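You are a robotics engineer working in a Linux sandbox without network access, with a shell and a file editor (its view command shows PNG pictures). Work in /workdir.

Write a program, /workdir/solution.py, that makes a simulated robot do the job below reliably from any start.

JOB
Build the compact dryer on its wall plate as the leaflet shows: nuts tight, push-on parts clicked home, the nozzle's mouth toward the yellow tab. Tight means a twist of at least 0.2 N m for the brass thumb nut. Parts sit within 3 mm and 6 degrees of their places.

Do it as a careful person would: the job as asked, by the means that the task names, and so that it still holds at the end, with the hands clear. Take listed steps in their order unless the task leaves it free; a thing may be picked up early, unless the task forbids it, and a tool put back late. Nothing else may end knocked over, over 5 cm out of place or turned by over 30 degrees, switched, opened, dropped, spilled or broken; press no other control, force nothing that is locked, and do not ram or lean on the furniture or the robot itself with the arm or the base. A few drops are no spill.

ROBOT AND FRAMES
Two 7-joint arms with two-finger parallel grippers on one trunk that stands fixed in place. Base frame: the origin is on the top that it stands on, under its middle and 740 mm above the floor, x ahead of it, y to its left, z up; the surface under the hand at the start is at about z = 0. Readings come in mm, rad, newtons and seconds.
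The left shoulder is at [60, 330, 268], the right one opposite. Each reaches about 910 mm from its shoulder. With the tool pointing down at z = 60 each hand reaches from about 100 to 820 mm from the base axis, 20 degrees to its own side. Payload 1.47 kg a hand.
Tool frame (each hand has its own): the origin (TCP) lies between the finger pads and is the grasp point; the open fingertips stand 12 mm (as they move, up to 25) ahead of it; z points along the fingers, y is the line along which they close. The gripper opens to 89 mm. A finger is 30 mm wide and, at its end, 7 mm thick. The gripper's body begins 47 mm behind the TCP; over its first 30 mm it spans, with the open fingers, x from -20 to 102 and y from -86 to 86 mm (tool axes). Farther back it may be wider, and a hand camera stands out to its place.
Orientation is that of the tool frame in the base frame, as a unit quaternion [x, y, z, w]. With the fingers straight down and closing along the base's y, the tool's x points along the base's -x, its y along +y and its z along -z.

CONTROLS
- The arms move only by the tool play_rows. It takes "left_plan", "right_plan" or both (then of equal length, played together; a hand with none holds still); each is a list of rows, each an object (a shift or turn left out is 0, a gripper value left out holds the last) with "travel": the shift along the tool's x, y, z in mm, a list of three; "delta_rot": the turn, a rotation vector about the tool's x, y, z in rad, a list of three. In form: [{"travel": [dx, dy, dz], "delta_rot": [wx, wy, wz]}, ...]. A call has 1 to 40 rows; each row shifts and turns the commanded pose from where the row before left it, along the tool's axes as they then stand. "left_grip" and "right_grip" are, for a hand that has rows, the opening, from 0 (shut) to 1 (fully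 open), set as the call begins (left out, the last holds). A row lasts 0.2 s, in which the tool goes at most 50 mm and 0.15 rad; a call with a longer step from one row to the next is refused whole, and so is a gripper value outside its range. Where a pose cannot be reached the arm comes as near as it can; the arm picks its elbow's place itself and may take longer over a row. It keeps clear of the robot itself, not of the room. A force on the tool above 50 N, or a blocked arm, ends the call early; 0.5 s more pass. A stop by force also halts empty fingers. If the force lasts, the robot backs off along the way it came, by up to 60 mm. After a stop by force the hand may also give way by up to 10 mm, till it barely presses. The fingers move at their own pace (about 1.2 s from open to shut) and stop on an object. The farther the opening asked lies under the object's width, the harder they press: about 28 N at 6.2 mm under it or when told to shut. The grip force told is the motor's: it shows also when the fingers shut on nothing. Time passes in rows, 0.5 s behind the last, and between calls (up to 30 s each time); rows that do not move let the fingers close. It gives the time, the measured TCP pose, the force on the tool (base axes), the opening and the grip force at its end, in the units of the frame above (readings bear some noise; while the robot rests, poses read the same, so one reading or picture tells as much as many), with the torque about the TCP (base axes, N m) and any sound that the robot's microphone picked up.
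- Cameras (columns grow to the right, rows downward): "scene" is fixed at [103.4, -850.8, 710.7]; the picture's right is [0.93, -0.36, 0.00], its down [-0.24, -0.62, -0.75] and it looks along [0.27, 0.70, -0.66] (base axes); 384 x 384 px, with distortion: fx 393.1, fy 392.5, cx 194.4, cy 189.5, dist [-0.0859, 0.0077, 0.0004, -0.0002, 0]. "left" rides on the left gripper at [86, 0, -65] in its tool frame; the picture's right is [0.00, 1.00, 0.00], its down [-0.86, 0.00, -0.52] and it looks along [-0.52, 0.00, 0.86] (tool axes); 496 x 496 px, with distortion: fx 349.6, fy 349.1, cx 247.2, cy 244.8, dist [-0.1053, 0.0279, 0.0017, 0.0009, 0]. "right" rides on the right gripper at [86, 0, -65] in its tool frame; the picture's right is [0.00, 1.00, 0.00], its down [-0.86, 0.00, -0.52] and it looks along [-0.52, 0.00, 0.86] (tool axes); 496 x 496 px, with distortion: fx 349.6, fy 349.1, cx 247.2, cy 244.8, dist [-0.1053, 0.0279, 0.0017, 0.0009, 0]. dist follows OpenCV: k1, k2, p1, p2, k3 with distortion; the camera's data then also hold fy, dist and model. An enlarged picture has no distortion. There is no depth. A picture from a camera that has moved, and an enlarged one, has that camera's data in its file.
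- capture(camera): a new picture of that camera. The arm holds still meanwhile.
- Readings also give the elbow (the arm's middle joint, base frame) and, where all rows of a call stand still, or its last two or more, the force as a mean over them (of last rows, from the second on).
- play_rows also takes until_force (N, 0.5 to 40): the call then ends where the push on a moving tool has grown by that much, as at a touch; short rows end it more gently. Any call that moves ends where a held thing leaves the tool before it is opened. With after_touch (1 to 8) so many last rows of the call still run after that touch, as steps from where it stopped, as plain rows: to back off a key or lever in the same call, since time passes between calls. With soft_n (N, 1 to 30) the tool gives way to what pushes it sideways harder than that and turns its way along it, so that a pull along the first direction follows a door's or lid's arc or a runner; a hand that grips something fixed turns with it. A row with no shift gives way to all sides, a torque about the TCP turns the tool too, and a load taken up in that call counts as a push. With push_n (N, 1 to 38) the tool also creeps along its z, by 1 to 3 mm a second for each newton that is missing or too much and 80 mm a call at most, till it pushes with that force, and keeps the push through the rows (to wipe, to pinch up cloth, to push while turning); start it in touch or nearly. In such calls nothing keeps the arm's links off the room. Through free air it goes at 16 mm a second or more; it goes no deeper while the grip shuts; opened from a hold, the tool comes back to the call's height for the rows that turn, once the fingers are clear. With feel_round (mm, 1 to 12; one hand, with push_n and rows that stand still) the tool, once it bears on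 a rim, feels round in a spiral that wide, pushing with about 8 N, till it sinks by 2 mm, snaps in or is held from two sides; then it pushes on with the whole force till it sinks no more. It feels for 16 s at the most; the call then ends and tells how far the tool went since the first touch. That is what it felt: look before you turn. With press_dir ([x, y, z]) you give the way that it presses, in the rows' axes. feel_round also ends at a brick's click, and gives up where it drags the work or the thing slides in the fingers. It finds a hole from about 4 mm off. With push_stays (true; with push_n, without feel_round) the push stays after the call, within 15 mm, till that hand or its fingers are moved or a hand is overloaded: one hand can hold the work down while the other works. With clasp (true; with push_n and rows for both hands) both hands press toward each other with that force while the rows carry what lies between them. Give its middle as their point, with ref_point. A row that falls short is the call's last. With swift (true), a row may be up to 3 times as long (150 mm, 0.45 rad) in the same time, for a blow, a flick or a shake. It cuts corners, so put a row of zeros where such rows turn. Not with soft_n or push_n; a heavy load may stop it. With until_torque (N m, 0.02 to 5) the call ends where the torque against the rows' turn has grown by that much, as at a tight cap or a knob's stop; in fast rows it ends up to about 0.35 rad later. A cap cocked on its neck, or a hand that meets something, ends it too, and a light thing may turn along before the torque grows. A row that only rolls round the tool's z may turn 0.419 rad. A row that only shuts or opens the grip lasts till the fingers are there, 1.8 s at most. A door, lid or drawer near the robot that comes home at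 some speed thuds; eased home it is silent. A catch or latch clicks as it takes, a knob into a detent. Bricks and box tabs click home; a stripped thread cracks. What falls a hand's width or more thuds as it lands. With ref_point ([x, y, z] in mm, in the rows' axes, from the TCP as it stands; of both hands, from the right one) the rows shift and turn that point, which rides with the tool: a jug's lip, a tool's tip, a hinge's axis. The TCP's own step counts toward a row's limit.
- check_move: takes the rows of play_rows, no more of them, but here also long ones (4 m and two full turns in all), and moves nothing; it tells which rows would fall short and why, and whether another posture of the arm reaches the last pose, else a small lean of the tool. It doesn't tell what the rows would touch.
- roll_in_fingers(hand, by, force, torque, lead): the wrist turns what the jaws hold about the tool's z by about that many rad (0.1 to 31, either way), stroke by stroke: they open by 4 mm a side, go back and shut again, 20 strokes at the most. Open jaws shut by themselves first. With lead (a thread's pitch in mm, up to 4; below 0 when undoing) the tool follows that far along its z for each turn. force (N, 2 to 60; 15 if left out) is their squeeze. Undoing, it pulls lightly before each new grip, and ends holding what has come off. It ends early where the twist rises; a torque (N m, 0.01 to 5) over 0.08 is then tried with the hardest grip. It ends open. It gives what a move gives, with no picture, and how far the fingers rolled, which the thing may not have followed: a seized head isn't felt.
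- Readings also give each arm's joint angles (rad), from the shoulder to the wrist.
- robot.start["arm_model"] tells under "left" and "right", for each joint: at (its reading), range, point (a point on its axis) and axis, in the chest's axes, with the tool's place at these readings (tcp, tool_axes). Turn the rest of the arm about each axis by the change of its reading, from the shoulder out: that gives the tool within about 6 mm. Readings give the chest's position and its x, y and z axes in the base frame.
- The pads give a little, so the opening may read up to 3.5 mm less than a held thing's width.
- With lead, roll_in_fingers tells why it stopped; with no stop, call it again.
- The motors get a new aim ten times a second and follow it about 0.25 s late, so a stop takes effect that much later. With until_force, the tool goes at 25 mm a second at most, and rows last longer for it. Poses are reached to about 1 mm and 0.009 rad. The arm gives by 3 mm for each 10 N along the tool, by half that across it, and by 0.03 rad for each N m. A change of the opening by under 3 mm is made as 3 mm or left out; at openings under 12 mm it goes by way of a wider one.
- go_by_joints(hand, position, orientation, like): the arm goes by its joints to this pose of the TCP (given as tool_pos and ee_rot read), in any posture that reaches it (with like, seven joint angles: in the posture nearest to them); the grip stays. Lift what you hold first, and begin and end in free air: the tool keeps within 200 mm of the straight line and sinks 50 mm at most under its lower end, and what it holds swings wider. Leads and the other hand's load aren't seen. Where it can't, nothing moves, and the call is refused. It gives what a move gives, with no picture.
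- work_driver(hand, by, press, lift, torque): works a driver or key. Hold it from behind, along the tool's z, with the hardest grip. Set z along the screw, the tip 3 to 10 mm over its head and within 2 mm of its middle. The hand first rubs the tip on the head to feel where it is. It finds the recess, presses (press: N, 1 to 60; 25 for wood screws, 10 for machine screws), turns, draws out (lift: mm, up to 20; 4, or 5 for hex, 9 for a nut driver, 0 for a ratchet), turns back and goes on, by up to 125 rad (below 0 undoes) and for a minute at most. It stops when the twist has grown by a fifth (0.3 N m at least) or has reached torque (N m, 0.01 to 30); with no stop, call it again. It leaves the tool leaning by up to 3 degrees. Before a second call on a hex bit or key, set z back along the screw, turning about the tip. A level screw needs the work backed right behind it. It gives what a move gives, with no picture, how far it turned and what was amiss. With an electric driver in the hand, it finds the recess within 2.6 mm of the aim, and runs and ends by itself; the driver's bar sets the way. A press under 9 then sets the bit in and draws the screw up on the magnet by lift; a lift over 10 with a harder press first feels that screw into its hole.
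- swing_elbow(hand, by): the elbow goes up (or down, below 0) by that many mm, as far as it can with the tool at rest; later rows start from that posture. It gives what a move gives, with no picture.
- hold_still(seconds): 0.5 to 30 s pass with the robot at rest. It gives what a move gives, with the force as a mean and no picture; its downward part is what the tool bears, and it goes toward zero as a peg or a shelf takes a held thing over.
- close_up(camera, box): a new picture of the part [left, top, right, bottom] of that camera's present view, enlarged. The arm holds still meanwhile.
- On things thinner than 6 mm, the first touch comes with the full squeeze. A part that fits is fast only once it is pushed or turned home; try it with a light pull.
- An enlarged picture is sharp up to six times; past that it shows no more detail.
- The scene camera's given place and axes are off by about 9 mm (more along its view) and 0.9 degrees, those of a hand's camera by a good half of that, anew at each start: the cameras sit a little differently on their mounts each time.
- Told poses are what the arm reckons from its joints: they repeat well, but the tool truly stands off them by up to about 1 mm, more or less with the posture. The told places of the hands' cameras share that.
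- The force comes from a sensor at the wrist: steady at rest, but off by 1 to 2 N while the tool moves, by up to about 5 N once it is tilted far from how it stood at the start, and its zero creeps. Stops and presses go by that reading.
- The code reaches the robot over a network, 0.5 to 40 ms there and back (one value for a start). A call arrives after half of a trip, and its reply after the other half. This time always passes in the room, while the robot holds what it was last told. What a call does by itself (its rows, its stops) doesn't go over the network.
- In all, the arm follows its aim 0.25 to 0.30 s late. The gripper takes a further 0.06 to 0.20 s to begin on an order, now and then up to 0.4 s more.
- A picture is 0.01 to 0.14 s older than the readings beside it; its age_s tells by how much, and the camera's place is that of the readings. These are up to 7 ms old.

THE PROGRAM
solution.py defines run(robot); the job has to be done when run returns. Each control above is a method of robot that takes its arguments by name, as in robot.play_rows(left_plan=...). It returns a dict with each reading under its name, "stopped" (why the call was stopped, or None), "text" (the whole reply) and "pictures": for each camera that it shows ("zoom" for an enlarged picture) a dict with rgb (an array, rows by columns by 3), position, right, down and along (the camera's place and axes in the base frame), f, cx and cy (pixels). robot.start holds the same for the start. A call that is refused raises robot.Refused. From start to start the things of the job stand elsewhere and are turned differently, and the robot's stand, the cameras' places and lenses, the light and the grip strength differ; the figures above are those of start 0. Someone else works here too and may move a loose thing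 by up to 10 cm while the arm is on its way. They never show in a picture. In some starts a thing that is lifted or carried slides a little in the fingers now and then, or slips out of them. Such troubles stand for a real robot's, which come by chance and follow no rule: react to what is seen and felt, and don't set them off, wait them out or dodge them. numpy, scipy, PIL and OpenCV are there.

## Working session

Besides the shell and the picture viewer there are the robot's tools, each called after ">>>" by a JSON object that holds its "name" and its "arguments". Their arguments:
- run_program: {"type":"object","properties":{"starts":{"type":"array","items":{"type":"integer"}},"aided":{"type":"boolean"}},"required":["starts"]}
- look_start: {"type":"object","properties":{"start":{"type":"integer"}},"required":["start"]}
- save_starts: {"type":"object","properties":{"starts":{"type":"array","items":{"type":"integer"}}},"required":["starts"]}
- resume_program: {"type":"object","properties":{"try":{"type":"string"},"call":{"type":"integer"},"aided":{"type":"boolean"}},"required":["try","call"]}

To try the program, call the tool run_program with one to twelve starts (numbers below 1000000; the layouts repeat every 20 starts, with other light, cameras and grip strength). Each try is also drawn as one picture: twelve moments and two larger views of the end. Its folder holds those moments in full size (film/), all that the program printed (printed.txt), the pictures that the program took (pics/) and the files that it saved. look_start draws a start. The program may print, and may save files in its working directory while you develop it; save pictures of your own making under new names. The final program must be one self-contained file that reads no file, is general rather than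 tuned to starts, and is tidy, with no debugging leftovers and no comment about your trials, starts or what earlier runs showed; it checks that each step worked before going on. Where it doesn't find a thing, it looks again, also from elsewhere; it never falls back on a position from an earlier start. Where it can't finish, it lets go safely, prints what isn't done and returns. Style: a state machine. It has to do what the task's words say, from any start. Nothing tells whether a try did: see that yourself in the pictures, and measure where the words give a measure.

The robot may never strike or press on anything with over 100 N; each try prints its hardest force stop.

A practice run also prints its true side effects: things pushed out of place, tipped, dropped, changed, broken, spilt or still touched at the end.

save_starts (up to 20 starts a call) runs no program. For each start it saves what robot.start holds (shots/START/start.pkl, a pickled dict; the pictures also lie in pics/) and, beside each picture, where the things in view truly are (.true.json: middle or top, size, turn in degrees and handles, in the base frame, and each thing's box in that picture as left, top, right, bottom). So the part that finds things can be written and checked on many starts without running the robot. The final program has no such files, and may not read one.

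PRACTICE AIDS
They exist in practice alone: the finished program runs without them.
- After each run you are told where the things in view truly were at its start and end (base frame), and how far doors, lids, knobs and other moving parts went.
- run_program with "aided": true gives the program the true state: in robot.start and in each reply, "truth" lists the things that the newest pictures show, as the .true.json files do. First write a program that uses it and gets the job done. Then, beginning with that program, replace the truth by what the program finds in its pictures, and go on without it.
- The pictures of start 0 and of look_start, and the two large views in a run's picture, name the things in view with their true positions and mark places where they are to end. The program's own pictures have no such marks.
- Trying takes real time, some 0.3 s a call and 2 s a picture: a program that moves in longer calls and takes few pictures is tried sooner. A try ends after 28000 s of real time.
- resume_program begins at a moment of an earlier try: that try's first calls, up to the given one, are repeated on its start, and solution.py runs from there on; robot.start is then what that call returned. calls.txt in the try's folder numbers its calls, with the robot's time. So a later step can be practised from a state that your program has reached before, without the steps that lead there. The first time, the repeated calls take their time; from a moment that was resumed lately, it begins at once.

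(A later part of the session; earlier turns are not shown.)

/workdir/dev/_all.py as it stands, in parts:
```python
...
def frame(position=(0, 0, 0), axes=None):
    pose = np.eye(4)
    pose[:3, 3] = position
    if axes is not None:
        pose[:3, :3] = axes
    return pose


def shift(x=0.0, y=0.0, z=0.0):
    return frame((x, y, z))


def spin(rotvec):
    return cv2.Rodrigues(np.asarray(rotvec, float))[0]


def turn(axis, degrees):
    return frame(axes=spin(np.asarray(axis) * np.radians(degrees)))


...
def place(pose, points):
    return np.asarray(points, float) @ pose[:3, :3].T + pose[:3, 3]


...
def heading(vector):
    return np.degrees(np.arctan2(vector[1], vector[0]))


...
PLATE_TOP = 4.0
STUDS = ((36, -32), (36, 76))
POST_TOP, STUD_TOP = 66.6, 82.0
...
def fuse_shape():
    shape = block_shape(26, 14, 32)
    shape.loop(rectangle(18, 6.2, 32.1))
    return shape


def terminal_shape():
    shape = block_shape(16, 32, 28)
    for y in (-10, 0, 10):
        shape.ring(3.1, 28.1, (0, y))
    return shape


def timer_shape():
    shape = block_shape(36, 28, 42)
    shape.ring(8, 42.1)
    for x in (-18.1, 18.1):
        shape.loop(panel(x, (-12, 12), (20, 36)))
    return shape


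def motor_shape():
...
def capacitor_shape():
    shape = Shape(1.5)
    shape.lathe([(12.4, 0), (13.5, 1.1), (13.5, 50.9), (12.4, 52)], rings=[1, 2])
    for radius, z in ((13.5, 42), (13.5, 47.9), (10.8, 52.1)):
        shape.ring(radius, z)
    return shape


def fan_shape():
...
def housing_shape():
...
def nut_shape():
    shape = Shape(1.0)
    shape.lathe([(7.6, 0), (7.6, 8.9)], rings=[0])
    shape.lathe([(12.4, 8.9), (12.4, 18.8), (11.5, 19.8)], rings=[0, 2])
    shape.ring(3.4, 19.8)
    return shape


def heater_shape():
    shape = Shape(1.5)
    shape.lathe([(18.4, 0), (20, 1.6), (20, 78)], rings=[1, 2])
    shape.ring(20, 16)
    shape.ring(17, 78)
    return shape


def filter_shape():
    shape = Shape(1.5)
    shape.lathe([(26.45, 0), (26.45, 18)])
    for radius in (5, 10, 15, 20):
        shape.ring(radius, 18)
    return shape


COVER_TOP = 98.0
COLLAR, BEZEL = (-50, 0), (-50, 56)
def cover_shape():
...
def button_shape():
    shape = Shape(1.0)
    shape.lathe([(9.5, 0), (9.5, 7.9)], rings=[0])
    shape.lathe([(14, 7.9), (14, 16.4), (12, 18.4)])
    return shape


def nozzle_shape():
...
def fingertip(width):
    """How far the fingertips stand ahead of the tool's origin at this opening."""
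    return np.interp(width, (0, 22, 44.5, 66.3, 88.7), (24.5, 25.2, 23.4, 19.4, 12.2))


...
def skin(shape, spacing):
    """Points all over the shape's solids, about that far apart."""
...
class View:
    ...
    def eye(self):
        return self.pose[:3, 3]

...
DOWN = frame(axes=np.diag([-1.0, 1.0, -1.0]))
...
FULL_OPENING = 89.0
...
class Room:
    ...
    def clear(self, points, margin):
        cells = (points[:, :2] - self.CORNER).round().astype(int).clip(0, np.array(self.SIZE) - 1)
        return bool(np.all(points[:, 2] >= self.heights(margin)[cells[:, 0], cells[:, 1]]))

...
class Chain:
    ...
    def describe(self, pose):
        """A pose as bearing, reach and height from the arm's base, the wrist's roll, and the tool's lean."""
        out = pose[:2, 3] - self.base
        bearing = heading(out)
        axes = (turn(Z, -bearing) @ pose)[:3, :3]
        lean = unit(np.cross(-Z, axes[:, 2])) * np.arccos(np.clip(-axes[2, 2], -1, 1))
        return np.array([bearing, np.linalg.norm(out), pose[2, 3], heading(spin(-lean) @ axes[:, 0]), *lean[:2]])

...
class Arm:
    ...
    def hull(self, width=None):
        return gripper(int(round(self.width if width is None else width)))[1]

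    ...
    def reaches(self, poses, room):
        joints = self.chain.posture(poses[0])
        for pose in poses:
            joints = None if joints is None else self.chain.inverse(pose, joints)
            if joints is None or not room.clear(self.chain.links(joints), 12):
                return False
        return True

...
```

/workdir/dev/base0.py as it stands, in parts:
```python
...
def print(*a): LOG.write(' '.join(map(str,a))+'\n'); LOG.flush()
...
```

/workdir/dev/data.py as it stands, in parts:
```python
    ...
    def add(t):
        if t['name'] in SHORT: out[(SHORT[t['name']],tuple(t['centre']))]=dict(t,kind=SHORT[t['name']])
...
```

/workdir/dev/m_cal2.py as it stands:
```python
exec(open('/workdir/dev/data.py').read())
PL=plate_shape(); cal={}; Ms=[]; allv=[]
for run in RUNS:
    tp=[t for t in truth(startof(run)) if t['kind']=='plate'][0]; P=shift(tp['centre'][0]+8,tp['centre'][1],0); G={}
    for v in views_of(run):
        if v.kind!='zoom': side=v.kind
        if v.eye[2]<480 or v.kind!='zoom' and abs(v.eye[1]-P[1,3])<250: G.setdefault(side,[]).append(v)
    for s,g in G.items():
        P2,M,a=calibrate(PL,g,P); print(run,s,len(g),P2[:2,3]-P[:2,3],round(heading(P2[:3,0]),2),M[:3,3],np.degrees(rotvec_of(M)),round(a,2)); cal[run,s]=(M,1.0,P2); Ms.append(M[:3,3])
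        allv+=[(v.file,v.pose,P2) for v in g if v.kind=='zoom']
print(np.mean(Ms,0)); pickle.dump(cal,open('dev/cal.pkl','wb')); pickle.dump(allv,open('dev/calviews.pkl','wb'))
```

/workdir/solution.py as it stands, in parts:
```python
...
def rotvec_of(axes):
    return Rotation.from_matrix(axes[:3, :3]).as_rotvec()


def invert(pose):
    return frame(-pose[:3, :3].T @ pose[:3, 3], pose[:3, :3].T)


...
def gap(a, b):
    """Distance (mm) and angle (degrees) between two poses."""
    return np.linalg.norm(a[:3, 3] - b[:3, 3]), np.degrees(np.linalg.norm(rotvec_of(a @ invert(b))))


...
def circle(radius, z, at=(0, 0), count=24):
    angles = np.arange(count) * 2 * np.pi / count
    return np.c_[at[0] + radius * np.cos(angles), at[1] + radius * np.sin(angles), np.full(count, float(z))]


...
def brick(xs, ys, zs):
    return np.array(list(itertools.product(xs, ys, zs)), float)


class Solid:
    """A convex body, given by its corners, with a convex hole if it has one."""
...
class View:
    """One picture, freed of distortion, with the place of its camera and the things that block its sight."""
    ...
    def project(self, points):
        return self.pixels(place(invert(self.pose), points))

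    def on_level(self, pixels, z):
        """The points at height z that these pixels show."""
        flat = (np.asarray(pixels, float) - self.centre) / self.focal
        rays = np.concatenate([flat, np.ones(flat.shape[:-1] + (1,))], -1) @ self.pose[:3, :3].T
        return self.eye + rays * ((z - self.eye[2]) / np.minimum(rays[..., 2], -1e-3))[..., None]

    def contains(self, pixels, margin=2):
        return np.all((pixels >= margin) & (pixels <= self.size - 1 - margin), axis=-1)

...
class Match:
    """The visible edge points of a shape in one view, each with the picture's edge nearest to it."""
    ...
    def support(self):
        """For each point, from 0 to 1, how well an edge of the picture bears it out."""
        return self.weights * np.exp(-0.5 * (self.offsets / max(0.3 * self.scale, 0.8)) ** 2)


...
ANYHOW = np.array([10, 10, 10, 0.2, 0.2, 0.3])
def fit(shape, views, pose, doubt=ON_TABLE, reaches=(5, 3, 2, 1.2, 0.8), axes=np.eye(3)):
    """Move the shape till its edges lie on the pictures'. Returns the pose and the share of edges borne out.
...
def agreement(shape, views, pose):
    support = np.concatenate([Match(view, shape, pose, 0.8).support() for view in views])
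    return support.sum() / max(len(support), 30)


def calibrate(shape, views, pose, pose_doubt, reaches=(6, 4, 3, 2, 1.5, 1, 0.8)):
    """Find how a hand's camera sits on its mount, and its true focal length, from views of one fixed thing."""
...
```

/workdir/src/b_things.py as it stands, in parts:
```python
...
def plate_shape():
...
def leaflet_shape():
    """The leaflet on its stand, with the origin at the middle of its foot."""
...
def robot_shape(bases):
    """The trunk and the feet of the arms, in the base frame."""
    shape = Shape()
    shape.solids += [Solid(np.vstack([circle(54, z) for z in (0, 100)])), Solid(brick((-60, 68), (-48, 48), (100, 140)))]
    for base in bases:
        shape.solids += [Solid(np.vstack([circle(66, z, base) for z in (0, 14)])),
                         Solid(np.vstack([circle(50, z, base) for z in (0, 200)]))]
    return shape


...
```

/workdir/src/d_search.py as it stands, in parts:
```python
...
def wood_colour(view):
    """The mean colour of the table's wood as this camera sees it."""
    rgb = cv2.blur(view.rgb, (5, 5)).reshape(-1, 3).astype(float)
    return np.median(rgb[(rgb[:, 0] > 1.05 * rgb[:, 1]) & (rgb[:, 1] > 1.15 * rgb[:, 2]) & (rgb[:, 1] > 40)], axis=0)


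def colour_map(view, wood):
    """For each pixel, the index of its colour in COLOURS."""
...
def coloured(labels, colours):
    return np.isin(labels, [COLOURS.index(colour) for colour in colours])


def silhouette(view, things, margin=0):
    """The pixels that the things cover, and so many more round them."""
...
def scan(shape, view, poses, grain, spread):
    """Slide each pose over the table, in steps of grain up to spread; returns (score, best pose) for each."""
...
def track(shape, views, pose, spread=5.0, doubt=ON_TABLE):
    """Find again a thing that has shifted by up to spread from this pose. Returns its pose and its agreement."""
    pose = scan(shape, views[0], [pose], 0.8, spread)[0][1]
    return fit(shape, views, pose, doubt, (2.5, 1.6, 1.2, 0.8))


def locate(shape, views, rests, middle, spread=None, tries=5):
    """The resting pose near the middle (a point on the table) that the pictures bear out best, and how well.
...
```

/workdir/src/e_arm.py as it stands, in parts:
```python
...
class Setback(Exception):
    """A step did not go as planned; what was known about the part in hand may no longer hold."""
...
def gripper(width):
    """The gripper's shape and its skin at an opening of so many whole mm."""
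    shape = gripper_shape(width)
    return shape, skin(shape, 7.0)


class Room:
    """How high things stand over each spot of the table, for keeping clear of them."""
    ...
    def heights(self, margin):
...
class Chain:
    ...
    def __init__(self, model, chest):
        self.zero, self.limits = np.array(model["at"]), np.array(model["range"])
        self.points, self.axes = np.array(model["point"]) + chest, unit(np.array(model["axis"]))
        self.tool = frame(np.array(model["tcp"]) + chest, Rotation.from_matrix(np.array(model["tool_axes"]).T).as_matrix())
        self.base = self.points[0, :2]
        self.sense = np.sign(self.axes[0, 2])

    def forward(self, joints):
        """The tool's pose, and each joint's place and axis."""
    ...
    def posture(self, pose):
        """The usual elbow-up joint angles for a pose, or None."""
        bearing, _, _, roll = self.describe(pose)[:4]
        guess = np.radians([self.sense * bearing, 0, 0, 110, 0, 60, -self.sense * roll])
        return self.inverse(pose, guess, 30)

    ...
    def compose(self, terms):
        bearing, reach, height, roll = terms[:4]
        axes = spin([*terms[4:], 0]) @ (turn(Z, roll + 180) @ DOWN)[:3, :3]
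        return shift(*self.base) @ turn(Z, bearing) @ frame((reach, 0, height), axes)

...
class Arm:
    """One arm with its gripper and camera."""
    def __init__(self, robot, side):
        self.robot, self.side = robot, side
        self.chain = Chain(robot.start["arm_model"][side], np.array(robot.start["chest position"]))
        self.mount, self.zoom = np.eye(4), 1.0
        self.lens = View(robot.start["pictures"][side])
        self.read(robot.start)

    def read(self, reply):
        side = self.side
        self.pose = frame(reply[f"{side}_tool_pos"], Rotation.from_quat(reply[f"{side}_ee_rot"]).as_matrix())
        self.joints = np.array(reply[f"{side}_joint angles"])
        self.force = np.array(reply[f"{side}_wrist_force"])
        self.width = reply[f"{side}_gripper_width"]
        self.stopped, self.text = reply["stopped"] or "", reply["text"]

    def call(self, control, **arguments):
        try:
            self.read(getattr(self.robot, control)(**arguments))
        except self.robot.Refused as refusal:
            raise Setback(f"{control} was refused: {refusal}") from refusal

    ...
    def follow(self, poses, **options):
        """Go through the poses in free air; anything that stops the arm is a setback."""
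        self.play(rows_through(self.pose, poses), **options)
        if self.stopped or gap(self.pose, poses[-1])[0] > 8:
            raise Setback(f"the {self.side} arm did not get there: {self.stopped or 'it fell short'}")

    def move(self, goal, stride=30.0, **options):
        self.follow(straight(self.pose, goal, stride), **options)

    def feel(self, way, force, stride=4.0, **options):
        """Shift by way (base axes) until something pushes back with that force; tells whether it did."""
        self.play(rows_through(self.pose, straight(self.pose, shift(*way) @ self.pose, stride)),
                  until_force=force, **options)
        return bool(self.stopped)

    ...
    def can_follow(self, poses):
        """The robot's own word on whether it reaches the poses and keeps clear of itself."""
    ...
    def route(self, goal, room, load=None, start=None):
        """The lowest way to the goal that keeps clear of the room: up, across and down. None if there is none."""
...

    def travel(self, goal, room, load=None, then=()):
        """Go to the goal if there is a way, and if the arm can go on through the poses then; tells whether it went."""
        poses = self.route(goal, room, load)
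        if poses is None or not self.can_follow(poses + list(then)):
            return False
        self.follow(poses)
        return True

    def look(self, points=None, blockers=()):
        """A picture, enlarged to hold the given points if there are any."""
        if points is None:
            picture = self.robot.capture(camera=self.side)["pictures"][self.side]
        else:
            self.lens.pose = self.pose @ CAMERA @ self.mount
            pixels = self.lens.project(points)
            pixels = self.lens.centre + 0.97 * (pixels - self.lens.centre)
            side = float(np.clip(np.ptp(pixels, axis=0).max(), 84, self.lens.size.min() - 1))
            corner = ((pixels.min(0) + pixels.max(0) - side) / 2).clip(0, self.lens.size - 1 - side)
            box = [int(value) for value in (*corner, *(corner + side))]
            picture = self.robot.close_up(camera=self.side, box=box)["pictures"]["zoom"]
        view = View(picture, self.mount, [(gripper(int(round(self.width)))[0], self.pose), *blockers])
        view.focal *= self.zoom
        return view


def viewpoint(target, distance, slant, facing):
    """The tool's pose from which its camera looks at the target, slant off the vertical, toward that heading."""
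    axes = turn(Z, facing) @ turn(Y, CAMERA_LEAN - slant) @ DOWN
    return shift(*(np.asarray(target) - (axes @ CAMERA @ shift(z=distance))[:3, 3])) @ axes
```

```bash
cd /workdir
cat > src/f_parts.py <<'E'

# ---------------------------------------------------------------------------
# The parts in the leaflet's order, and the ways of holding them
# ---------------------------------------------------------------------------

ROUND = 15
ANY_WAY = range(0, 360, 15)
FINGER_HALF_WIDTH = 15.0


class Thing:
    """Something on the table, with its pose as last seen (None while that is unknown)."""

    def __init__(self, name, shape):
        self.name, self.shape, self.pose = name, shape, None
        corners = shape.corners()
        self.centre = (corners.min(0) + corners.max(0)) / 2

    def middle(self):
        return place(self.pose, self.centre)


class Part(Thing):
    """A part of the dryer.

    looks:  its colours (the first one tells it apart), and the width of the widest disc that fits in its outline
    period: the turn about its own axis after which it looks the same
    hold:   the height of the fingertips on it, and its width for each way that the fingers may close on it
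    seat:   what it goes on, its place on that, and how far above that place it first meets anything
    """

    def __init__(self, name, shape, looks, period, hold, seat, at=(0, 0), tumbles=True):
        super().__init__(name, shape)
        (self.colours, self.girth), self.period = looks, period
        (self.height, self.widths), self.at = hold, at
        self.base, self.seat, self.entry = seat[0], shift(*seat[1]), seat[2]
        self.skin = skin(shape, 6.0)
        tilts = [(np.eye(4), period)]
        if tumbles:
            tilts += [(turn(X, 90), 360), (turn(Y, 90), 360)][:1 if period == ROUND else 2] + [(turn(X, 180), period)]
        self.rests = [(self.resting(tilt), 5 if turns == ROUND else turns) for tilt, turns in tilts]
        self.last_seen, self.fitted, self.setbacks = None, False, 0

    def resting(self, tilt):
        corners = place(tilt, self.shape.corners())
        return shift(*-(corners.min(0) + corners.max(0))[:2] / 2, -corners[:, 2].min()) @ tilt

    def uprightness(self):
        """1 where it stands, 0 where it lies on its side, -1 where it is upside down."""
        return int(round(self.pose[2, 2]))

    def top_grips(self):
        """The tool's poses in the part's frame for putting it in its place, each with the width between the pads."""
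        return [(shift(*self.at, self.height + fingertip(width)) @ turn(Z, way + side) @ DOWN, width)
                for ways, width in self.widths for way in ways for side in (0, 180)]

    def grip(self, way, lean, ups):
        """A grip across the part's middle, as deep as the table allows with each of ups (its axes) pointing up."""
        axes = turn(Z, way) @ turn(Y, lean) @ DOWN
        corners = self.shape.corners()
        tip = self.centre + 10 * axes[:3, 2]
        for up in ups:
            lowest = tip @ up - FINGER_HALF_WIDTH * abs(axes[:3, 0] @ up) - (corners @ up).min()
            tip = tip + max(0.0, 3.0 - lowest) * up
        width = np.ptp(corners @ axes[:3, 1])
        return shift(*tip) @ axes @ shift(z=-fingertip(width)), width


def dryer_parts(plate):
    """The parts in the order in which they are fitted."""
    along_x, along_y, every_way = (90,), (0,), range(0, 180, 15)
    fuse = Part("fuse carrier", fuse_shape(), (["red"], 26), 180,
                (15, [(along_x, 26), (along_y, 14)]), (plate, (-50, 62, PLATE_TOP), 12))
    terminal = Part("terminal block", terminal_shape(), (["green"], 28), 180,
                    (13, [(along_x, 16), (along_y, 32)]), (plate, (-60, -60, PLATE_TOP), 10))
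    timer = Part("timer", timer_shape(), (["blue"], 36), 180,
                 (22, [(along_x, 36), (along_y, 28)]), (plate, (48, -68, PLATE_TOP), 12))
    motor = Part("motor", motor_shape(), (["pale", "dark", "brown"], 46), ROUND,
                 (19.5, [(every_way, 46)]), (plate, (36, 22, PLATE_TOP), 16))
    capacitor = Part("capacitor", capacitor_shape(), (["pale", "dark"], 27), ROUND,
                     (30, [(every_way, 27)]), (plate, (-12, -66, PLATE_TOP), 18))
    fan = Part("fan", fan_shape(), (["orange", "red", "brown"], 56), ROUND,
               (4, [(every_way, 56)]), (motor, (0, 0, 37.5), 15.5))
    housing = Part("fan housing", housing_shape(), (["dark", "pale"], 68), 360,
                   (48, [(every_way, 40)]), (plate, (36, 22, POST_TOP - 42.5), 40), tumbles=False)
    nuts = [Part("thumb nut", nut_shape(), (["yellow"], 25), ROUND,
                 (8, [(every_way, 24.8)]), (plate, (*stud, POST_TOP + 3.5), 12)) for stud in STUDS]
    heater = Part("heater", heater_shape(), (["brown", "pale", "dark"], 40), ROUND,
                  (55, [(every_way, 40)]), (plate, (-50, 0, PLATE_TOP), 16))
    air_filter = Part("air filter", filter_shape(), (["yellow"], 53), ROUND,
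                      (4, [(every_way, 53)]), (housing, (0, 0, 46), 14))
    cover = Part("cover", cover_shape(), (["pale"], 175), 360,
                 (100, [((80, 90, 100), 44)]), (plate, (0, 0, PLATE_TOP), 88), at=COLLAR, tumbles=False)
    nozzle = Part("nozzle", nozzle_shape(), (["pale", "dark"], 46), 360,
                  (4, [((-20, -10, 0, 10, 20), 54)]), (cover, (*COLLAR, COVER_TOP), 14), tumbles=False)
    button = Part("button cap", button_shape(), (["teal"], 28), ROUND,
                  (8.5, [(every_way, 28)]), (cover, (*BEZEL, COVER_TOP + 0.4), 8))
    return [fuse, terminal, timer, motor, capacitor, fan, housing, *nuts, heater, air_filter, cover, nozzle, button]
E
cat > src/g_plan.py <<'E'

# ---------------------------------------------------------------------------
# Choosing the next move for a part
# ---------------------------------------------------------------------------

HOVER = 65.0
LEANS = (0, -20, 20, -35, 35, 55, 65)


class Transfer:
    """One arm takes a part with one grip, and puts it down at the goal: its seat, or a free spot of the table."""

    def __init__(self, arm, part, grip, width, opening, goal, final):
        self.arm, self.part, self.grip, self.width = arm, part, grip, width
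        self.opening, self.goal, self.final = opening, goal, final


class Planner:
    """Lists the transfers that bring a part nearer to its seat, best first."""

    def __init__(self, arms, part, room, free_spots):
        self.arms, self.part, self.room, self.free_spots = arms, part, room, free_spots
        self.rated = {}

    def rate(self, arm, tool, opening):
        """How good a tool pose is for closing or opening the fingers at, or None if it won't do."""
        key = arm.side, round(opening), (tool.round(2) + 0.0).tobytes()
        if key not in self.rated:
            self.rated[key] = None
            _, reach, _, roll = arm.chain.describe(tool)[:4]
            if abs(roll) < 160 and reach < 800:
                way = [tool @ shift(z=-back) for back in (0, 15, 35, HOVER)]
                clearance = self.room.clearance(np.vstack([place(pose, arm.hull(opening)) for pose in way]))
                if clearance and arm.reaches(way[::3], self.room):
                    self.rated[key] = min(clearance, 12) - (roll / 90) ** 2 - (max(abs(reach - 420) - 130, 0) / 50) ** 2
        return self.rated[key]

    def picks(self, arm, pose, grips):
        """Those of the grips that the arm can take with the part at this pose: (rating, grip, width, opening)."""
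        found = []
        for grip, width in grips:
            for spare in (26, 12):
                opening = min(width + spare, FULL_OPENING)
                rating = self.rate(arm, pose @ grip, opening)
                if rating is not None:
                    found.append((rating + spare / 10, grip, width, opening))
                    break
        return sorted(found, key=lambda pick: -pick[0])

    def to_seat(self, pose):
        part, found = self.part, []
        seats = [part.base.pose @ part.seat @ turn(Z, yaw) for yaw in range(0, 360, part.period)]
        for arm in self.arms:
            for rating, grip, width, opening in self.picks(arm, pose, part.top_grips()):
                ratings = [self.rate(arm, seat @ grip, width + 8) for seat in seats]
                ends = [(end, seat) for end, seat in zip(ratings, seats) if end is not None]
                if ends:
                    end, seat = max(ends, key=lambda entry: entry[0])
                    found.append((rating + end, Transfer(arm, part, grip, width, opening, seat, True)))
        return [transfer for _, transfer in sorted(found, key=lambda entry: -entry[0])]

    def grips(self, pose, tilt):
        """Grips on the part at this pose whose fingers close level, and that suit it again once it is tipped by tilt."""
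        part, up = self.part, pose[2, :3]
        if abs(up[2]) < 0.5:
            ways = [heading(up) + side for side in (0, 180)]
        else:
            ways = range(0, 360, 30 if part.period == ROUND else 90)
        for way in ways:
            axis = turn(Z, way)[:3, 1]
            level = np.degrees(np.arctan2(up @ turn(Z, way)[:3, 0], up[2]))
            for lean in LEANS:
                for tip in {tilt, -tilt}:
                    new_up = spin(axis * np.radians(tip)) @ up
                    if (not tilt or new_up[2] > up[2] + 0.5) and -36 < lean - tip < 66:
                        yield *part.grip(way, level + lean, [up, new_up]), new_up

    def to_table(self, pose, tilt, spots):
        """Transfers to one of the spots that leave the part as it rests (tilt 0), or tip it nearer to upright (90)."""
        part = self.part
        if len(part.rests) > 1:
            grips = list(self.grips(pose, tilt))
        else:
            grips = [(grip @ turn(Y, lean), width, Z) for grip, width in part.top_grips() for lean in (0, -15, 15)]
        picks = [(rating + 4 * (pose @ grip)[2, 2] ** 2, arm, grip, width, opening, up)
                 for arm in self.arms for *one, up in grips for rating, grip, width, opening in self.picks(arm, pose, [one])]
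        for _, arm, grip, width, opening, up in sorted(picks, key=lambda pick: -pick[0]):
            rest = part.resting(frame(axes=Rotation.align_vectors([Z], [up])[0].as_matrix()))
            goals = []
            for spot in spots:
                roll = arm.chain.describe(shift(*spot) @ rest @ grip)[3]
                goals += [shift(*spot) @ turn(Z, yaw - roll) @ rest for yaw in (0, 40, -40, 90, -90)]
            for goal in goals:
                if self.room.clear(place(goal, part.skin) + 2 * Z, 20) and (self.rate(arm, goal @ grip, width + 16) or 0) > 4:
                    yield Transfer(arm, part, grip, width, opening, goal, False)

    def leads_on(self, goal):
        if goal[2, 2] > 0.5:
            return bool(self.to_seat(goal))
        return next(self.to_table(goal, 90, [goal[:3, 3] * (1, 1, 0), *self.free_spots[:3]]), None) is not None

    def transfers(self):
        pose = self.part.pose
        if self.part.uprightness() > 0:
            yield from self.to_seat(pose)
        near = sorted(self.free_spots, key=lambda spot: np.linalg.norm(spot - pose[:3, 3]))
        for tilt in (0,) if self.part.uprightness() > 0 else (90, 0):
            spots = [self.part.middle() * (1, 1, 0), *near] if tilt else near
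            taken = set()
            for transfer in self.to_table(pose, tilt, spots):
                key = transfer.arm.side, transfer.grip.tobytes()
                if key not in taken and self.leads_on(transfer.goal):
                    taken.add(key)
                    yield transfer
E
```

```text
(no output)
```

```bash
cd /workdir; python3 - <<'E'
s=open('src/e_arm.py').read()
s=s.replace("self.mount, self.zoom = np.eye(4), 1.0","self.mount, self.wood, self.parked = np.eye(4), None, False")
s=s.replace('''        view = View(picture, self.mount, [(gripper(int(round(self.width)))[0], self.pose), *blockers])
        view.focal *= self.zoom
        return view
''','''        return View(picture, self.mount, [(gripper(int(round(self.width)))[0], self.pose), *blockers])
''')
s=s.replace('''        self.width = reply[f"{side}_gripper_width"]
''','''        self.width, self.elbow = reply[f"{side}_gripper_width"], np.array(reply[f"{side}_elbow"])
''')
a=s.index('    def travel('); b=s.index('    def look(')
s=s[:a]+'''    def raise_elbow(self):
        """Swing the elbow back up if it has drifted to the side."""
        joints = self.chain.posture(self.pose)
        if joints is not None:
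            sag = self.chain.forward(joints)[1][3, 2] - self.elbow[2]
            log("elbow", sag, self.joints, joints)  #DEV
            if sag > 30:
                self.call("swing_elbow", hand=self.side, by=float(sag))

    def travel(self, goal, room, load=None, then=()):
        """Go to the goal if there is a way, and if the arm can go on through the poses then; tells whether it went."""
        poses = self.route(goal, room, load)
        if poses is None or not self.can_follow(poses + list(then)):
            return False
        self.parked = False
        self.follow(poses)
        self.raise_elbow()
        return True

    def unwind(self, pose):
        """Go to a pose high in free air by the joints, into the usual posture."""
        self.call("go_by_joints", hand=self.side, position=pose[:3, 3].tolist(),
                  orientation=Rotation.from_matrix(pose[:3, :3]).as_quat().tolist(),
                  like=self.chain.posture(pose).tolist())

'''+s[b:]
s=s.replace('''        self.sense = np.sign(self.axes[0, 2])
''','''        self.sense = np.sign(self.axes[0, 2])
        self.aside = self.compose([50 * np.sign(self.base[1]), 430, 430, 0, 0, 0])
''')
open('src/e_arm.py','w').write(s)
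s=open('src/b_things.py').read()
s=s.replace('''Solid(brick((-60, 68), (-48, 48), (100, 140)))]''','''Solid(brick((-60, 68), (-48, 48), (100, 140))),
                     Solid(brick((-60, 20), (-25, 25), (140, 300)))]''')
open('src/b_things.py','w').write(s)
E
cat > src/h_job.py <<'E'

# ---------------------------------------------------------------------------
# The job, as a state machine: each state is a method that returns the next state
# ---------------------------------------------------------------------------

SURVEY_HEIGHT = 520
SURVEY_SPOTS = [(340, 165), (340, -165), (340, 495), (340, -495), (200, 0), (500, 330), (500, -330), (480, 0),
                (220, 560), (220, -560), (480, 600), (480, -600), (230, 200), (230, -200)]
# Roll from the arm's own heading, slant and distance.
CALIBRATION_VIEWS = [(0, 10, 400), (-60, 34, 290), (-130, 18, 270), (60, 36, 340), (130, 22, 280), (90, 20, 260),
                     (-90, 20, 300), (30, 30, 280)]
IN_HAND = np.array([3, 0.3, 0.15, 0.002, 0.01, 0.03])
SLIPPED = np.array([4, 0.3, 4, 0.01, 0.2, 0.1])
STANDING = np.array([3, 3, 0.15, 0.001, 0.001, 0.02])


class Job:
    def __init__(self, robot):
        self.arms = [Arm(robot, side) for side in ("left", "right")]
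        self.arm = self.arms[0]
        self.body = Thing("robot", robot_shape([arm.chain.base for arm in self.arms]))
        self.body.pose = np.eye(4)
        self.plate, self.leaflet = Thing("wall plate", plate_shape()), Thing("leaflet", leaflet_shape())
        self.parts = dryer_parts(self.plate)
        self.bare = set()
        self.part, self.transfer, self.held = None, None, None

    def run(self):
        state = self.start
        while state:
            log("STATE", state.__name__, self.part and self.part.name)  #DEV
            try:
                state = state()
            except Setback as setback:
                log("SETBACK", setback)  #DEV
                raise

    # -- what is known of the table

    def things(self, *ignored):
        return [(thing.shape, thing.pose) for thing in (self.body, self.plate, self.leaflet, *self.parts)
                if thing.pose is not None and thing not in ignored]

    def room(self, *ignored):
        return Room(self.things(*ignored))

    def missing(self):
        return [part for part in self.parts if part.pose is None]

    def free_spots(self):
        """Bare spots of the table within easy reach, those with the most room round them first."""
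        room, middle, rated = self.room(self.part), self.plate.pose[:3, 3], []
        distances = cv2.distanceTransform(np.uint8(room.heights(2) < 2), cv2.DIST_L2, 3)
        for cell in self.bare:
            spot = np.array([*cell, 0.0])
            if 170 < spot[0] < 480 and np.linalg.norm(spot - middle) < 400:
                space = distances[tuple((spot[:2] - Room.CORNER).astype(int))]
                rated.append((min(space, 130) - 0.1 * np.linalg.norm(spot - middle), space, spot))
        spots = []
        for _, space, spot in sorted(rated, key=lambda entry: -entry[0]):
            if space > 50 and len(spots) < 10 and all(np.linalg.norm(spot - other) > 60 for other in spots):
                spots.append(spot)
        return spots

    # -- moving and looking

    def travel(self, arm, goal, room, load=None, then=()):
        """Bring an arm to the goal, the other one out of its way first. Tells whether that could be done."""
        if arm is not self.arm and not self.arm.parked:
            if arm.route(goal, room, load) is None:
                return False
            self.park()
        self.arm = arm
        return arm.travel(goal, room, load, then)

    def park(self):
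        if not self.arm.travel(self.arm.chain.aside, self.room()):
            raise Setback(f"the {self.arm.side} arm found no way aside")
        self.arm.parked = True

    def visit(self, target, distance, slant, rolls=(0, 60, -60, 120, -120)):
        """Bring a hand's camera to look at the target. Tells whether that could be done."""
        target, room = np.asarray(target, float), self.room()
        for arm in sorted(self.arms, key=lambda arm: np.linalg.norm(target[:2] - arm.chain.base) - 120 * (arm is self.arm)):
            for roll in rolls:
                facing = heading(target[:2] - arm.chain.base) + 180 + roll
                if self.travel(arm, viewpoint(target, distance, slant, facing), room):
                    return True
        return False

    def overview(self):
        """A wide picture from the working hand, and its colours."""
        view = self.arm.look()
        if self.arm.wood is None:
            self.arm.wood = wood_colour(view)
        return view, colour_map(view, self.arm.wood)

    def close_look(self, thing, pose, margin=10):
        corners = place(pose, thing.shape.corners())
        around = brick(*zip(corners.min(0) - margin, corners.max(0) + margin))
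        return self.arm.look(around, self.things(thing))

    def note_bare_table(self, view, labels):
        cells = np.array([(x, y, 0) for x in range(100, 600, 20) for y in range(-800, 801, 20)])
        pixels = view.project(cells)
        cells, pixels = cells[view.contains(pixels)], pixels[view.contains(pixels)].astype(int)
        space = cv2.distanceTransform(np.uint8(labels == 0), cv2.DIST_L2, 3)[pixels[:, 1], pixels[:, 0]]
        self.bare.update((x, y) for x, y, _ in cells[space * view.eye[2] / view.focal > 35])

    def recognise(self, part, view, middle):
        """The part's pose if the picture shows it resting near that point of the table, else None."""
        pose, agreed = locate(part.shape, [view], part.rests, middle)
        shown = silhouette(view, [(part.shape, pose)]) & ~silhouette(view, view.blockers[:1])
        labels = colour_map(view, self.arm.wood)[shown]
        share = coloured(labels, part.colours).mean() if shown.sum() > 500 else 0
        log("recognise", part.name, agreed, share, place(pose, part.centre), pose[2, 2])  #DEV
        show("rec", view, [(part.shape, pose)])  #DEV
        return pose if agreed > 0.42 and share > 0.5 and agreed + share > 1.15 else None

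    def look_for_parts(self, view, labels):
        """Try the missing parts on each patch of the picture that no known thing accounts for."""
        for spot in spots(view, labels, self.things()):
            middle = view.on_level(spot.pixel, 0.4 * min(spot.girth, 140)) * (1, 1, 0)
            likely = [part for part in self.missing() if 0.6 < spot.girth / part.girth < 1.65
                      and spot.share(part.colours) > 0.6 and spot.share(part.colours[:1]) > 0.15]
            if likely and np.linalg.norm(middle - self.plate.pose[:3, 3]) < 700:
                size = max(np.ptp(part.shape.corners(), axis=0).max() for part in likely) * 0.7 + 10
                close = self.arm.look(middle + brick((-size, size), (-size, size), (0, 40)), self.things())
                poses = [(part, self.recognise(part, close, middle)) for part in likely]
                found = [(agreement(part.shape, [close], pose), part, pose) for part, pose in poses if pose is not None]
                if found:
                    _, part, part.pose = max(found, key=lambda entry: entry[0])

    # -- the states

    def start(self):
        for arm in self.arms:
            arm.move(shift(z=max(0, 380 - arm.pose[2, 3])) @ arm.pose)
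        for arm in reversed(self.arms):
            arm.unwind(arm.chain.aside)
            arm.parked = True
        return self.find_plate

    def find_plate(self):
        for spot in SURVEY_SPOTS:
            if self.visit((*spot, 0), SURVEY_HEIGHT, 0):
                view, labels = self.overview()
                for patch in spots(view, labels, self.things()):
                    if 120 < patch.girth < 230:
                        pose, agreed = locate(self.plate.shape, [view], [(np.eye(4), 360)], view.on_level(patch.pixel, 0))
                        log("plate", agreed, pose[:3, 3])  #DEV
                        if agreed > 0.48 and view.contains(view.project(pose[:3, 3]), 60):
                            self.plate.pose = pose
                            return self.find_leaflet
        return self.finish

    def find_leaflet(self):
        """The leaflet stands behind the plate; it is the one thing tall enough to be in a hand's way."""
        self.leaflet.pose = behind = self.plate.pose @ shift(x=180)
        if self.visit(place(behind, (-130, 0, 0)), SURVEY_HEIGHT, 0):
            view = self.arm.look()
            guesses = [behind @ turn(Z, yaw) for yaw in range(-12, 13)]
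            pose = max(scan(self.leaflet.shape, view, guesses, 3.0, 110), key=lambda entry: entry[0])[1]
            self.leaflet.pose, agreed = fit(self.leaflet.shape, [view], pose, reaches=(8, 5, 3))
            log("leaflet", agreed, place(self.leaflet.pose, self.leaflet.centre), heading(self.leaflet.pose[:3, 0]))  #DEV
            show("leaf", view, [(self.leaflet.shape, self.leaflet.pose)])  #DEV
        return self.calibrate_cameras

    def calibrate_cameras(self):
        middle = place(self.plate.pose, (0, 0, 20))
        around = place(self.plate.pose, brick((-108, 108), (-108, 108), (0, 30)))
        for arm in sorted(self.arms, key=lambda arm: arm is not self.arm):
            views, room = [], self.room()
            for roll, slant, distance in CALIBRATION_VIEWS:
                facing = heading(middle[:2] - arm.chain.base) + 180 + roll
                if len(views) < 5 and self.travel(arm, viewpoint(middle, distance, slant, facing), room):
                    views.append(arm.look(around))
            self.plate.pose, arm.mount, agreed = calibrate(self.plate.shape, views, self.plate.pose)
            log("calibrated", arm.side, len(views), agreed, self.plate.pose[:3, 3], heading(self.plate.pose[:3, 0]), arm.mount[:3, 3], np.degrees(rotvec_of(arm.mount)))  #DEV
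        return self.survey

    def survey(self):
        """Look over the table till every part is found: first where a lost one was last seen, then everywhere."""
        places = [part.last_seen[:2] for part in self.missing() if part.last_seen is not None]
        nearest_first = sorted(SURVEY_SPOTS[:4], key=lambda spot: -spot[1] * self.arm.chain.base[1])
        for spot in places + nearest_first + SURVEY_SPOTS[4:]:
            if not self.missing():
                break
            if self.visit((*spot, 0), SURVEY_HEIGHT, 0):
                view, labels = self.overview()
                self.note_bare_table(view, labels)
                self.look_for_parts(view, labels)
        log("missing", [part.name for part in self.missing()])  #DEV
        checkpoint(self)  #DEV
        return self.choose

    def choose(self):
        """Take up the next part of the leaflet, and bring a hand over it."""
        self.part = part = next((part for part in self.parts if not part.fitted), None)
        if part is None or part.pose is None:
            return self.finish
        planner = Planner(self.arms, part, self.room(part), self.free_spots())
        room = self.room()
        for transfer in itertools.islice(planner.transfers(), 60):
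            tool = part.pose @ transfer.grip
            if self.travel(transfer.arm, tool @ shift(z=-HOVER), room, then=[tool]):
                self.transfer = transfer
                log("transfer", transfer.arm.side, transfer.final, transfer.width, transfer.opening, "pick", transfer.arm.chain.describe(tool), "put", transfer.arm.chain.describe(transfer.goal @ transfer.grip), transfer.goal[:3, 3])  #DEV
                return self.inspect
        raise Setback(f"no hand reaches the {part.name}")

    def inspect(self):
        """See that the part is still there and lies as was thought, and just where."""
        part = self.part
        before = part.pose
        pose = self.recognise(part, self.close_look(part, before, 15), part.middle() * (1, 1, 0))
        if pose is None:
            part.last_seen, part.pose = part.middle(), None
            return self.survey
        if part.period == ROUND and abs(pose[2, 2]) > 0.5:
            pose = pose @ turn(Z, heading((invert(pose) @ before)[:3, 0]))
        part.pose = min((pose @ turn(Z, yaw) for yaw in range(0, 360, max(part.period, 180))), key=lambda p: gap(p, before)[1])
        distance, angle = gap(part.pose, before)
        log("inspect", distance, angle)  #DEV
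        return self.grasp if distance < 8 and angle < 8 else self.choose

    def grasp(self):
        arm, part, transfer = self.arm, self.part, self.transfer
        tool = part.pose @ transfer.grip
        arm.move(tool @ shift(z=-40), width=transfer.opening)
        if arm.feel(tool[:3, 3] - arm.pose[:3, 3], 8):
            raise Setback("the fingers met something on their way down")
        arm.grip(max(transfer.width - 12, 0))
        if not -5 < arm.width - transfer.width < 2.5:
            raise Setback(f"the fingers did not close on the {part.name}")
        self.held = invert(arm.pose) @ part.pose
        self.held[1, 3] = invert(transfer.grip)[1, 3]
        part.last_seen, part.pose = part.middle(), None
        return self.carry

    def carry(self):
        arm, part, transfer = self.arm, self.part, self.transfer
        above = shift(z=part.entry + 10 if transfer.final else 15) @ transfer.goal
        room = self.room()
        if not self.travel(arm, above @ invert(self.held), room, place(self.held, part.skin)):
            raise Setback(f"there is no way to carry the {part.name}")
        return self.align if transfer.final else self.set_down

    def measure_hold(self):
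        """See how the part sits in the fingers."""
        arm, part = self.arm, self.part
        view = self.close_look(part, arm.pose @ self.held, 8)
        del view.blockers[1:]
        start = arm.pose @ self.held
        firm, agreed = fit(part.shape, [view], start, IN_HAND, (3, 2, 1.2, 0.8, 0.6), arm.pose[:3, :3])
        loose, better = fit(part.shape, [view], start, SLIPPED, (5, 3, 2, 1.2, 0.8, 0.6), arm.pose[:3, :3])
        for tag, p, a in (("firm", firm, agreed), ("loose", loose, better)):  #DEV
            log("hold", tag, a, (invert(arm.pose) @ p)[:3, 3] - self.held[:3, 3], np.degrees(rotvec_of(invert(arm.pose) @ p @ invert(self.held))))  #DEV
        show("hold", view, [(part.shape, firm)])  #DEV
        distance, angle = gap(firm, loose)
        slipped = better > agreed + 0.08 and (distance > 2 or angle > 2)
        self.held = invert(arm.pose) @ (loose if slipped else firm)
        return view

    def set_down(self):
        arm, part, transfer = self.arm, self.part, self.transfer
        self.measure_hold()
        arm.move(shift(z=6) @ transfer.goal @ invert(self.held))
        arm.feel(-10 * Z, 2.5, stride=1.5)
        part.pose = transfer.goal
        arm.grip(transfer.width + 16)
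        arm.move(arm.pose @ shift(z=-HOVER))
        return self.choose

    def align(self):
        """See the held part and what it goes on in the same pictures, and bring it right over its seat."""
        arm, part, transfer = self.arm, self.part, self.transfer
        base = part.base
        seat = invert(base.pose) @ transfer.goal
        for _ in range(3):
            views = [self.measure_hold(), arm.look()]
            for view in views:
                view.blockers[1:] = [(part.shape, arm.pose @ self.held), *self.things(base, self.body, self.leaflet)]
            before = base.pose
            loose, better = fit(base.shape, views, base.pose, ANYHOW, (3, 2, 1.2, 0.8, 0.6))  #DEV
            base.pose, agreed = track(base.shape, views[::-1], base.pose, 4, STANDING)
            log("base", agreed, (base.pose @ seat - before @ seat)[:3, 3], heading(base.pose[:3, 0]), "loose", better, (loose @ seat - before @ seat)[:3, 3], np.degrees(rotvec_of(loose @ invert(before))))  #DEV
            for view in views: show("base", view, [(base.shape, base.pose)])  #DEV
            transfer.goal = base.pose @ seat
            goal = shift(z=part.entry + 4) @ transfer.goal @ invert(self.held)
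            off = np.linalg.norm((goal - arm.pose)[:2, 3])
            arm.move(goal)
            if off < 1.5:
                break
        return self.insert

    def insert(self):
        arm, part, transfer = self.arm, self.part, self.transfer
        def left():
            return (arm.pose @ self.held)[2, 3] - transfer.goal[2, 3]
        aim = arm.pose[:2, 3]
        arm.feel(-(left() + 3) * Z, 5, stride=3)
        log("touch", left(), arm.force, arm.pose[:2, 3] - aim)  #DEV
        if part.name == "thumb nut":
            return self.tighten
        arm.feel(-(left() + 12) * Z, 24, stride=1.5)
        log("pushed", left(), arm.force, arm.pose[:2, 3] - aim)  #DEV
        arm.feel(-0.3 * arm.force[2] * -Z * 0.8, 30, stride=3)
        log("eased", left(), arm.force, arm.pose[:2, 3] - aim)  #DEV
        return self.release

    def tighten(self):
        arm = self.arm
        for _ in range(4):
            arm.call("roll_in_fingers", hand=arm.side, by=31, force=15, torque=0.3, lead=1.0)
            if arm.stopped or "twist" in arm.text:
                break
        return self.release

    def release(self):
        arm, part, transfer = self.arm, self.part, self.transfer
        arm.grip(transfer.width + 8)
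        part.pose = transfer.goal
        arm.move(shift(z=45) @ arm.pose)
        return self.verify

    def verify(self):
        arm, part, transfer = self.arm, self.part, self.transfer
        arm.grip(FULL_OPENING)
        view = self.close_look(part, part.pose)
        pose, agreed = fit(part.shape, [view], part.pose, np.array([0.3, 0.3, 5, 0.02, 0.02, 0.05]), (6, 4, 3, 2, 1.2, 0.8))
        log("verify", agreed, (pose - part.pose)[:3, 3], np.degrees(rotvec_of(pose @ invert(part.pose))))  #DEV
        show("ver", view, [(part.shape, pose)])  #DEV
        part.fitted = True
        checkpoint(self)  #DEV
        return self.choose

    def finish(self):
        if not self.arm.parked:
            self.park()
        undone = [part.name for part in self.parts if not part.fitted]
        print("Not fitted: " + ", ".join(undone) if undone else "The dryer is built.")


def run(robot):
    robot = Spy(robot)  #DEV
    job = Job(robot)
    resume(job)  #DEV
    job.run()
E
cat > dev/dbg.py <<'E'


# ---- development aids (not in the final program)
import pickle, os, time as _time
_LOG = open("log.txt", "w")
def log(*a): _LOG.write(" ".join(str(np.round(x, 2)) if isinstance(x, (np.ndarray, float)) else str(x) for x in a) + "\n"); _LOG.flush()
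np.set_printoptions(precision=2, suppress=True, linewidth=200)
_N = [0]
def show(tag, view, items):
    _N[0] += 1; os.makedirs("ov", exist_ok=True)
    im = (255 * (view.rgb[:, :, ::-1] / 255.) ** 0.75).astype('uint8').copy()
    for shape, pose in items:
        m = Match(view, shape, pose, 0.8)
        for p, s in zip(view.project(place(pose, m.points)), m.support()):
            cv2.circle(im, tuple((p * 16).round().astype(int).tolist()), 14, (0, 255, 0) if s > 0.5 else (255, 0, 255), -1, cv2.LINE_AA, 4)
    cv2.imwrite(f"ov/{_N[0]:03d}_{tag}.jpg", im, [1, 88])
    job = _JOB[0]
    pickle.dump(dict(png=cv2.imencode('.png', view.rgb)[1], focal=view.focal, centre=view.centre, pose=view.pose, told=view.told, poses=[p for _, p in items], tool=job.arm.pose, width=job.arm.width, held=job.held,
                     part=job.part and job.part.name, things={i: t.pose for i, t in enumerate([job.plate, job.leaflet, *job.parts])}), open(f"ov/{_N[0]:03d}_{tag}.pkl", "wb"))
    log(f"  ov{_N[0]:03d}")
_JOB = [None]
def checkpoint(job):
    st = dict(things=[(t.pose, getattr(t, "fitted", None), getattr(t, "last_seen", None)) for t in [job.plate, job.leaflet, *job.parts]], bare=job.bare, arm=job.arms.index(job.arm),
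              arms=[(a.mount, a.wood, a.parked) for a in job.arms])
    t = job.arm.robot.t
    pickle.dump(st, open(f"ck_{t:.1f}.pkl", "wb")); log("CHECKPOINT", t)
def resume(job):
    _JOB[0] = job
    if job.arm.robot.start["time_s"] > 1:
        st = pickle.load(open(RESUME, "rb"))
        for t, (p, f, l) in zip([job.plate, job.leaflet, *job.parts], st["things"]):
            t.pose = p
            if f is not None: t.fitted, t.last_seen = f, l
        job.bare, job.arm = st["bare"], job.arms[st["arm"]]
        for a, (m, w, p) in zip(job.arms, st["arms"]): a.mount, a.wood, a.parked = m, w, p
        job.start = job.choose
class Spy:
    def __init__(s, robot):
        s._r = robot; s.Refused = robot.Refused; s.start = dict(robot.start); s.n = 0; s.truth = robot.start.get("truth"); s.t = 0
        if s.start["time_s"] > 1:
            old = pickle.load(open(os.path.dirname(RESUME) + "/start.pkl", "rb"))
            s.start = {**old, **robot.hold_still(seconds=0.5), "pictures": old["pictures"]}
        pickle.dump(s.start, open("start.pkl", "wb"))
    def __getattr__(s, name):
        f = getattr(s._r, name)
        def g(**k):
            s.n += 1
            try: r = f(**k)
            except s.Refused as e: log(f"  #{s.n} {name} REFUSED", e); raise
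            s.last = r
            if r.get("truth"): s.truth = r["truth"]
            h = k.get("hand") or ("left" if "left_plan" in k else "right")
            if name == "check_move":
                if "short" in r["text"]: log(f"  #{s.n} check:", r["text"][:200])
            elif h + "_tool_pos" in r:
                s.t = r["time_s"]
                extra = [l for l in r["text"].split("\n") if not l.startswith(("left_", "right_", "chest", "time_s", "left joints", "right joints"))]
                log(f"  #{s.n} t{r['time_s']} {name[:4]} {h[0]}", " ".join(f"{a.replace(h + '_', '')}={len(b) if a.endswith('plan') else round(b, 2) if isinstance(b, float) else b}" for a, b in k.items() if a not in ("position", "orientation", "like", "hand")),
                    r[h + "_tool_pos"], "F", r[h + "_wrist_force"], "w", r[h + "_gripper_width"], " | ".join(extra).replace("the force on the tool changed by as much as was asked", "FORCE").split("; the commanded pose now")[0] + "".join(" SOUND " + str(r[q]) for q in r if "sound" in q or "heard" in q))
            return r
        return g
E
cat > dev/mk.sh <<'E'
#!/bin/bash
# mk.sh [checkpoint.pkl] [extra.py]: development build -> solution.py
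cd /workdir; { cat src/[a-y]*.py dev/dbg.py; echo "RESUME = '/workdir/$1'"; [ -n "$2" ] && cat $2; } > solution.py; python3 -m py_compile solution.py
E
dev/mk.sh
```

```text
(no output)
```

>>> {"name": "run_program", "arguments": {"starts": [0]}}

```text
start 0: the program crashed; ended at 124 s after 97 calls; force stops 0; side effects: none; picture: runs/011_start0/film.png
truly, at the start (base frame, mm): white capacitor middle [221.0, 101.0, 26.0], turned 28.0 degrees; fan motor middle [200.0, -96.0, 27.0], turned -135.0 degrees; black fan housing middle [416.0, -354.0, 30.0], turned -86.0 degrees; blue timer middle [449.0, -188.0, 14.0], turned -110.0 degrees; green terminal block middle [269.0, -299.0, 8.0], turned -158.0 degrees; red fuse carrier middle [319.0, 163.0, 7.0], turned 101.0 degrees; orange fan middle [261.0, -195.0, 11.0], turned 77.0 degrees; brass thumb nut middle [160.0, -446.0, 10.0], turned -14.0 degrees; brass thumb nut middle [175.0, -337.0, 10.0], turned -63.0 degrees; yellow air filter middle [346.0, -515.0, 9.0], turned 54.0 degrees; brown heater middle [451.0, 200.0, 20.0], turned 18.0 degrees; white dryer cover middle [487.0, 377.0, 56.0], turned -75.0 degrees; air nozzle middle [214.0, 234.0, 21.0], turned 109.0 degrees; dryer wall plate middle [357.0, -10.0, 41.0], turned -90.0 degrees; dryer leaflet middle [633.0, -41.0, 133.0], turned -88.0 degrees
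truly, at the end (base frame, mm): white capacitor middle [221.0, 101.0, 26.0], turned 28.0 degrees; fan motor middle [200.0, -96.0, 27.0], turned -135.0 degrees; black fan housing middle [416.0, -354.0, 30.0], turned -86.0 degrees; blue timer middle [449.0, -188.0, 14.0], turned -110.0 degrees; green terminal block middle [269.0, -299.0, 8.0], turned -158.0 degrees; red fuse carrier middle [246.0, 135.0, 7.0], turned 105.0 degrees; orange fan middle [261.0, -195.0, 11.0], turned 77.0 degrees; brass thumb nut middle [160.0, -446.0, 10.0], turned -14.0 degrees; brass thumb nut middle [175.0, -337.0, 10.0], turned -63.0 degrees; yellow air filter middle [346.0, -515.0, 9.0], turned 54.0 degrees; brown heater middle [451.0, 200.0, 20.0], turned 18.0 degrees; white dryer cover middle [487.0, 377.0, 56.0], turned -75.0 degrees; air nozzle middle [214.0, 234.0, 21.0], turned 109.0 degrees; teal button cap middle [150.0, 157.0, 10.0], turned 5.0 degrees; dryer wall plate middle [357.0, -10.0, 41.0], turned -90.0 degrees; dryer leaflet middle [633.0, -41.0, 133.0], turned -88.0 degrees
Traceback (most recent call last):
  File "solution.py", line 1588, in run
    job.run()
    ~~~~~~~^^
  File "solution.py", line 1272, in run
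    state = state()
  File "solution.py", line 1474, in grasp
    raise Setback(f"the fingers did not close on the {part.name}")
<run_path>.Setback: the fingers did not close on the fuse carrier
```

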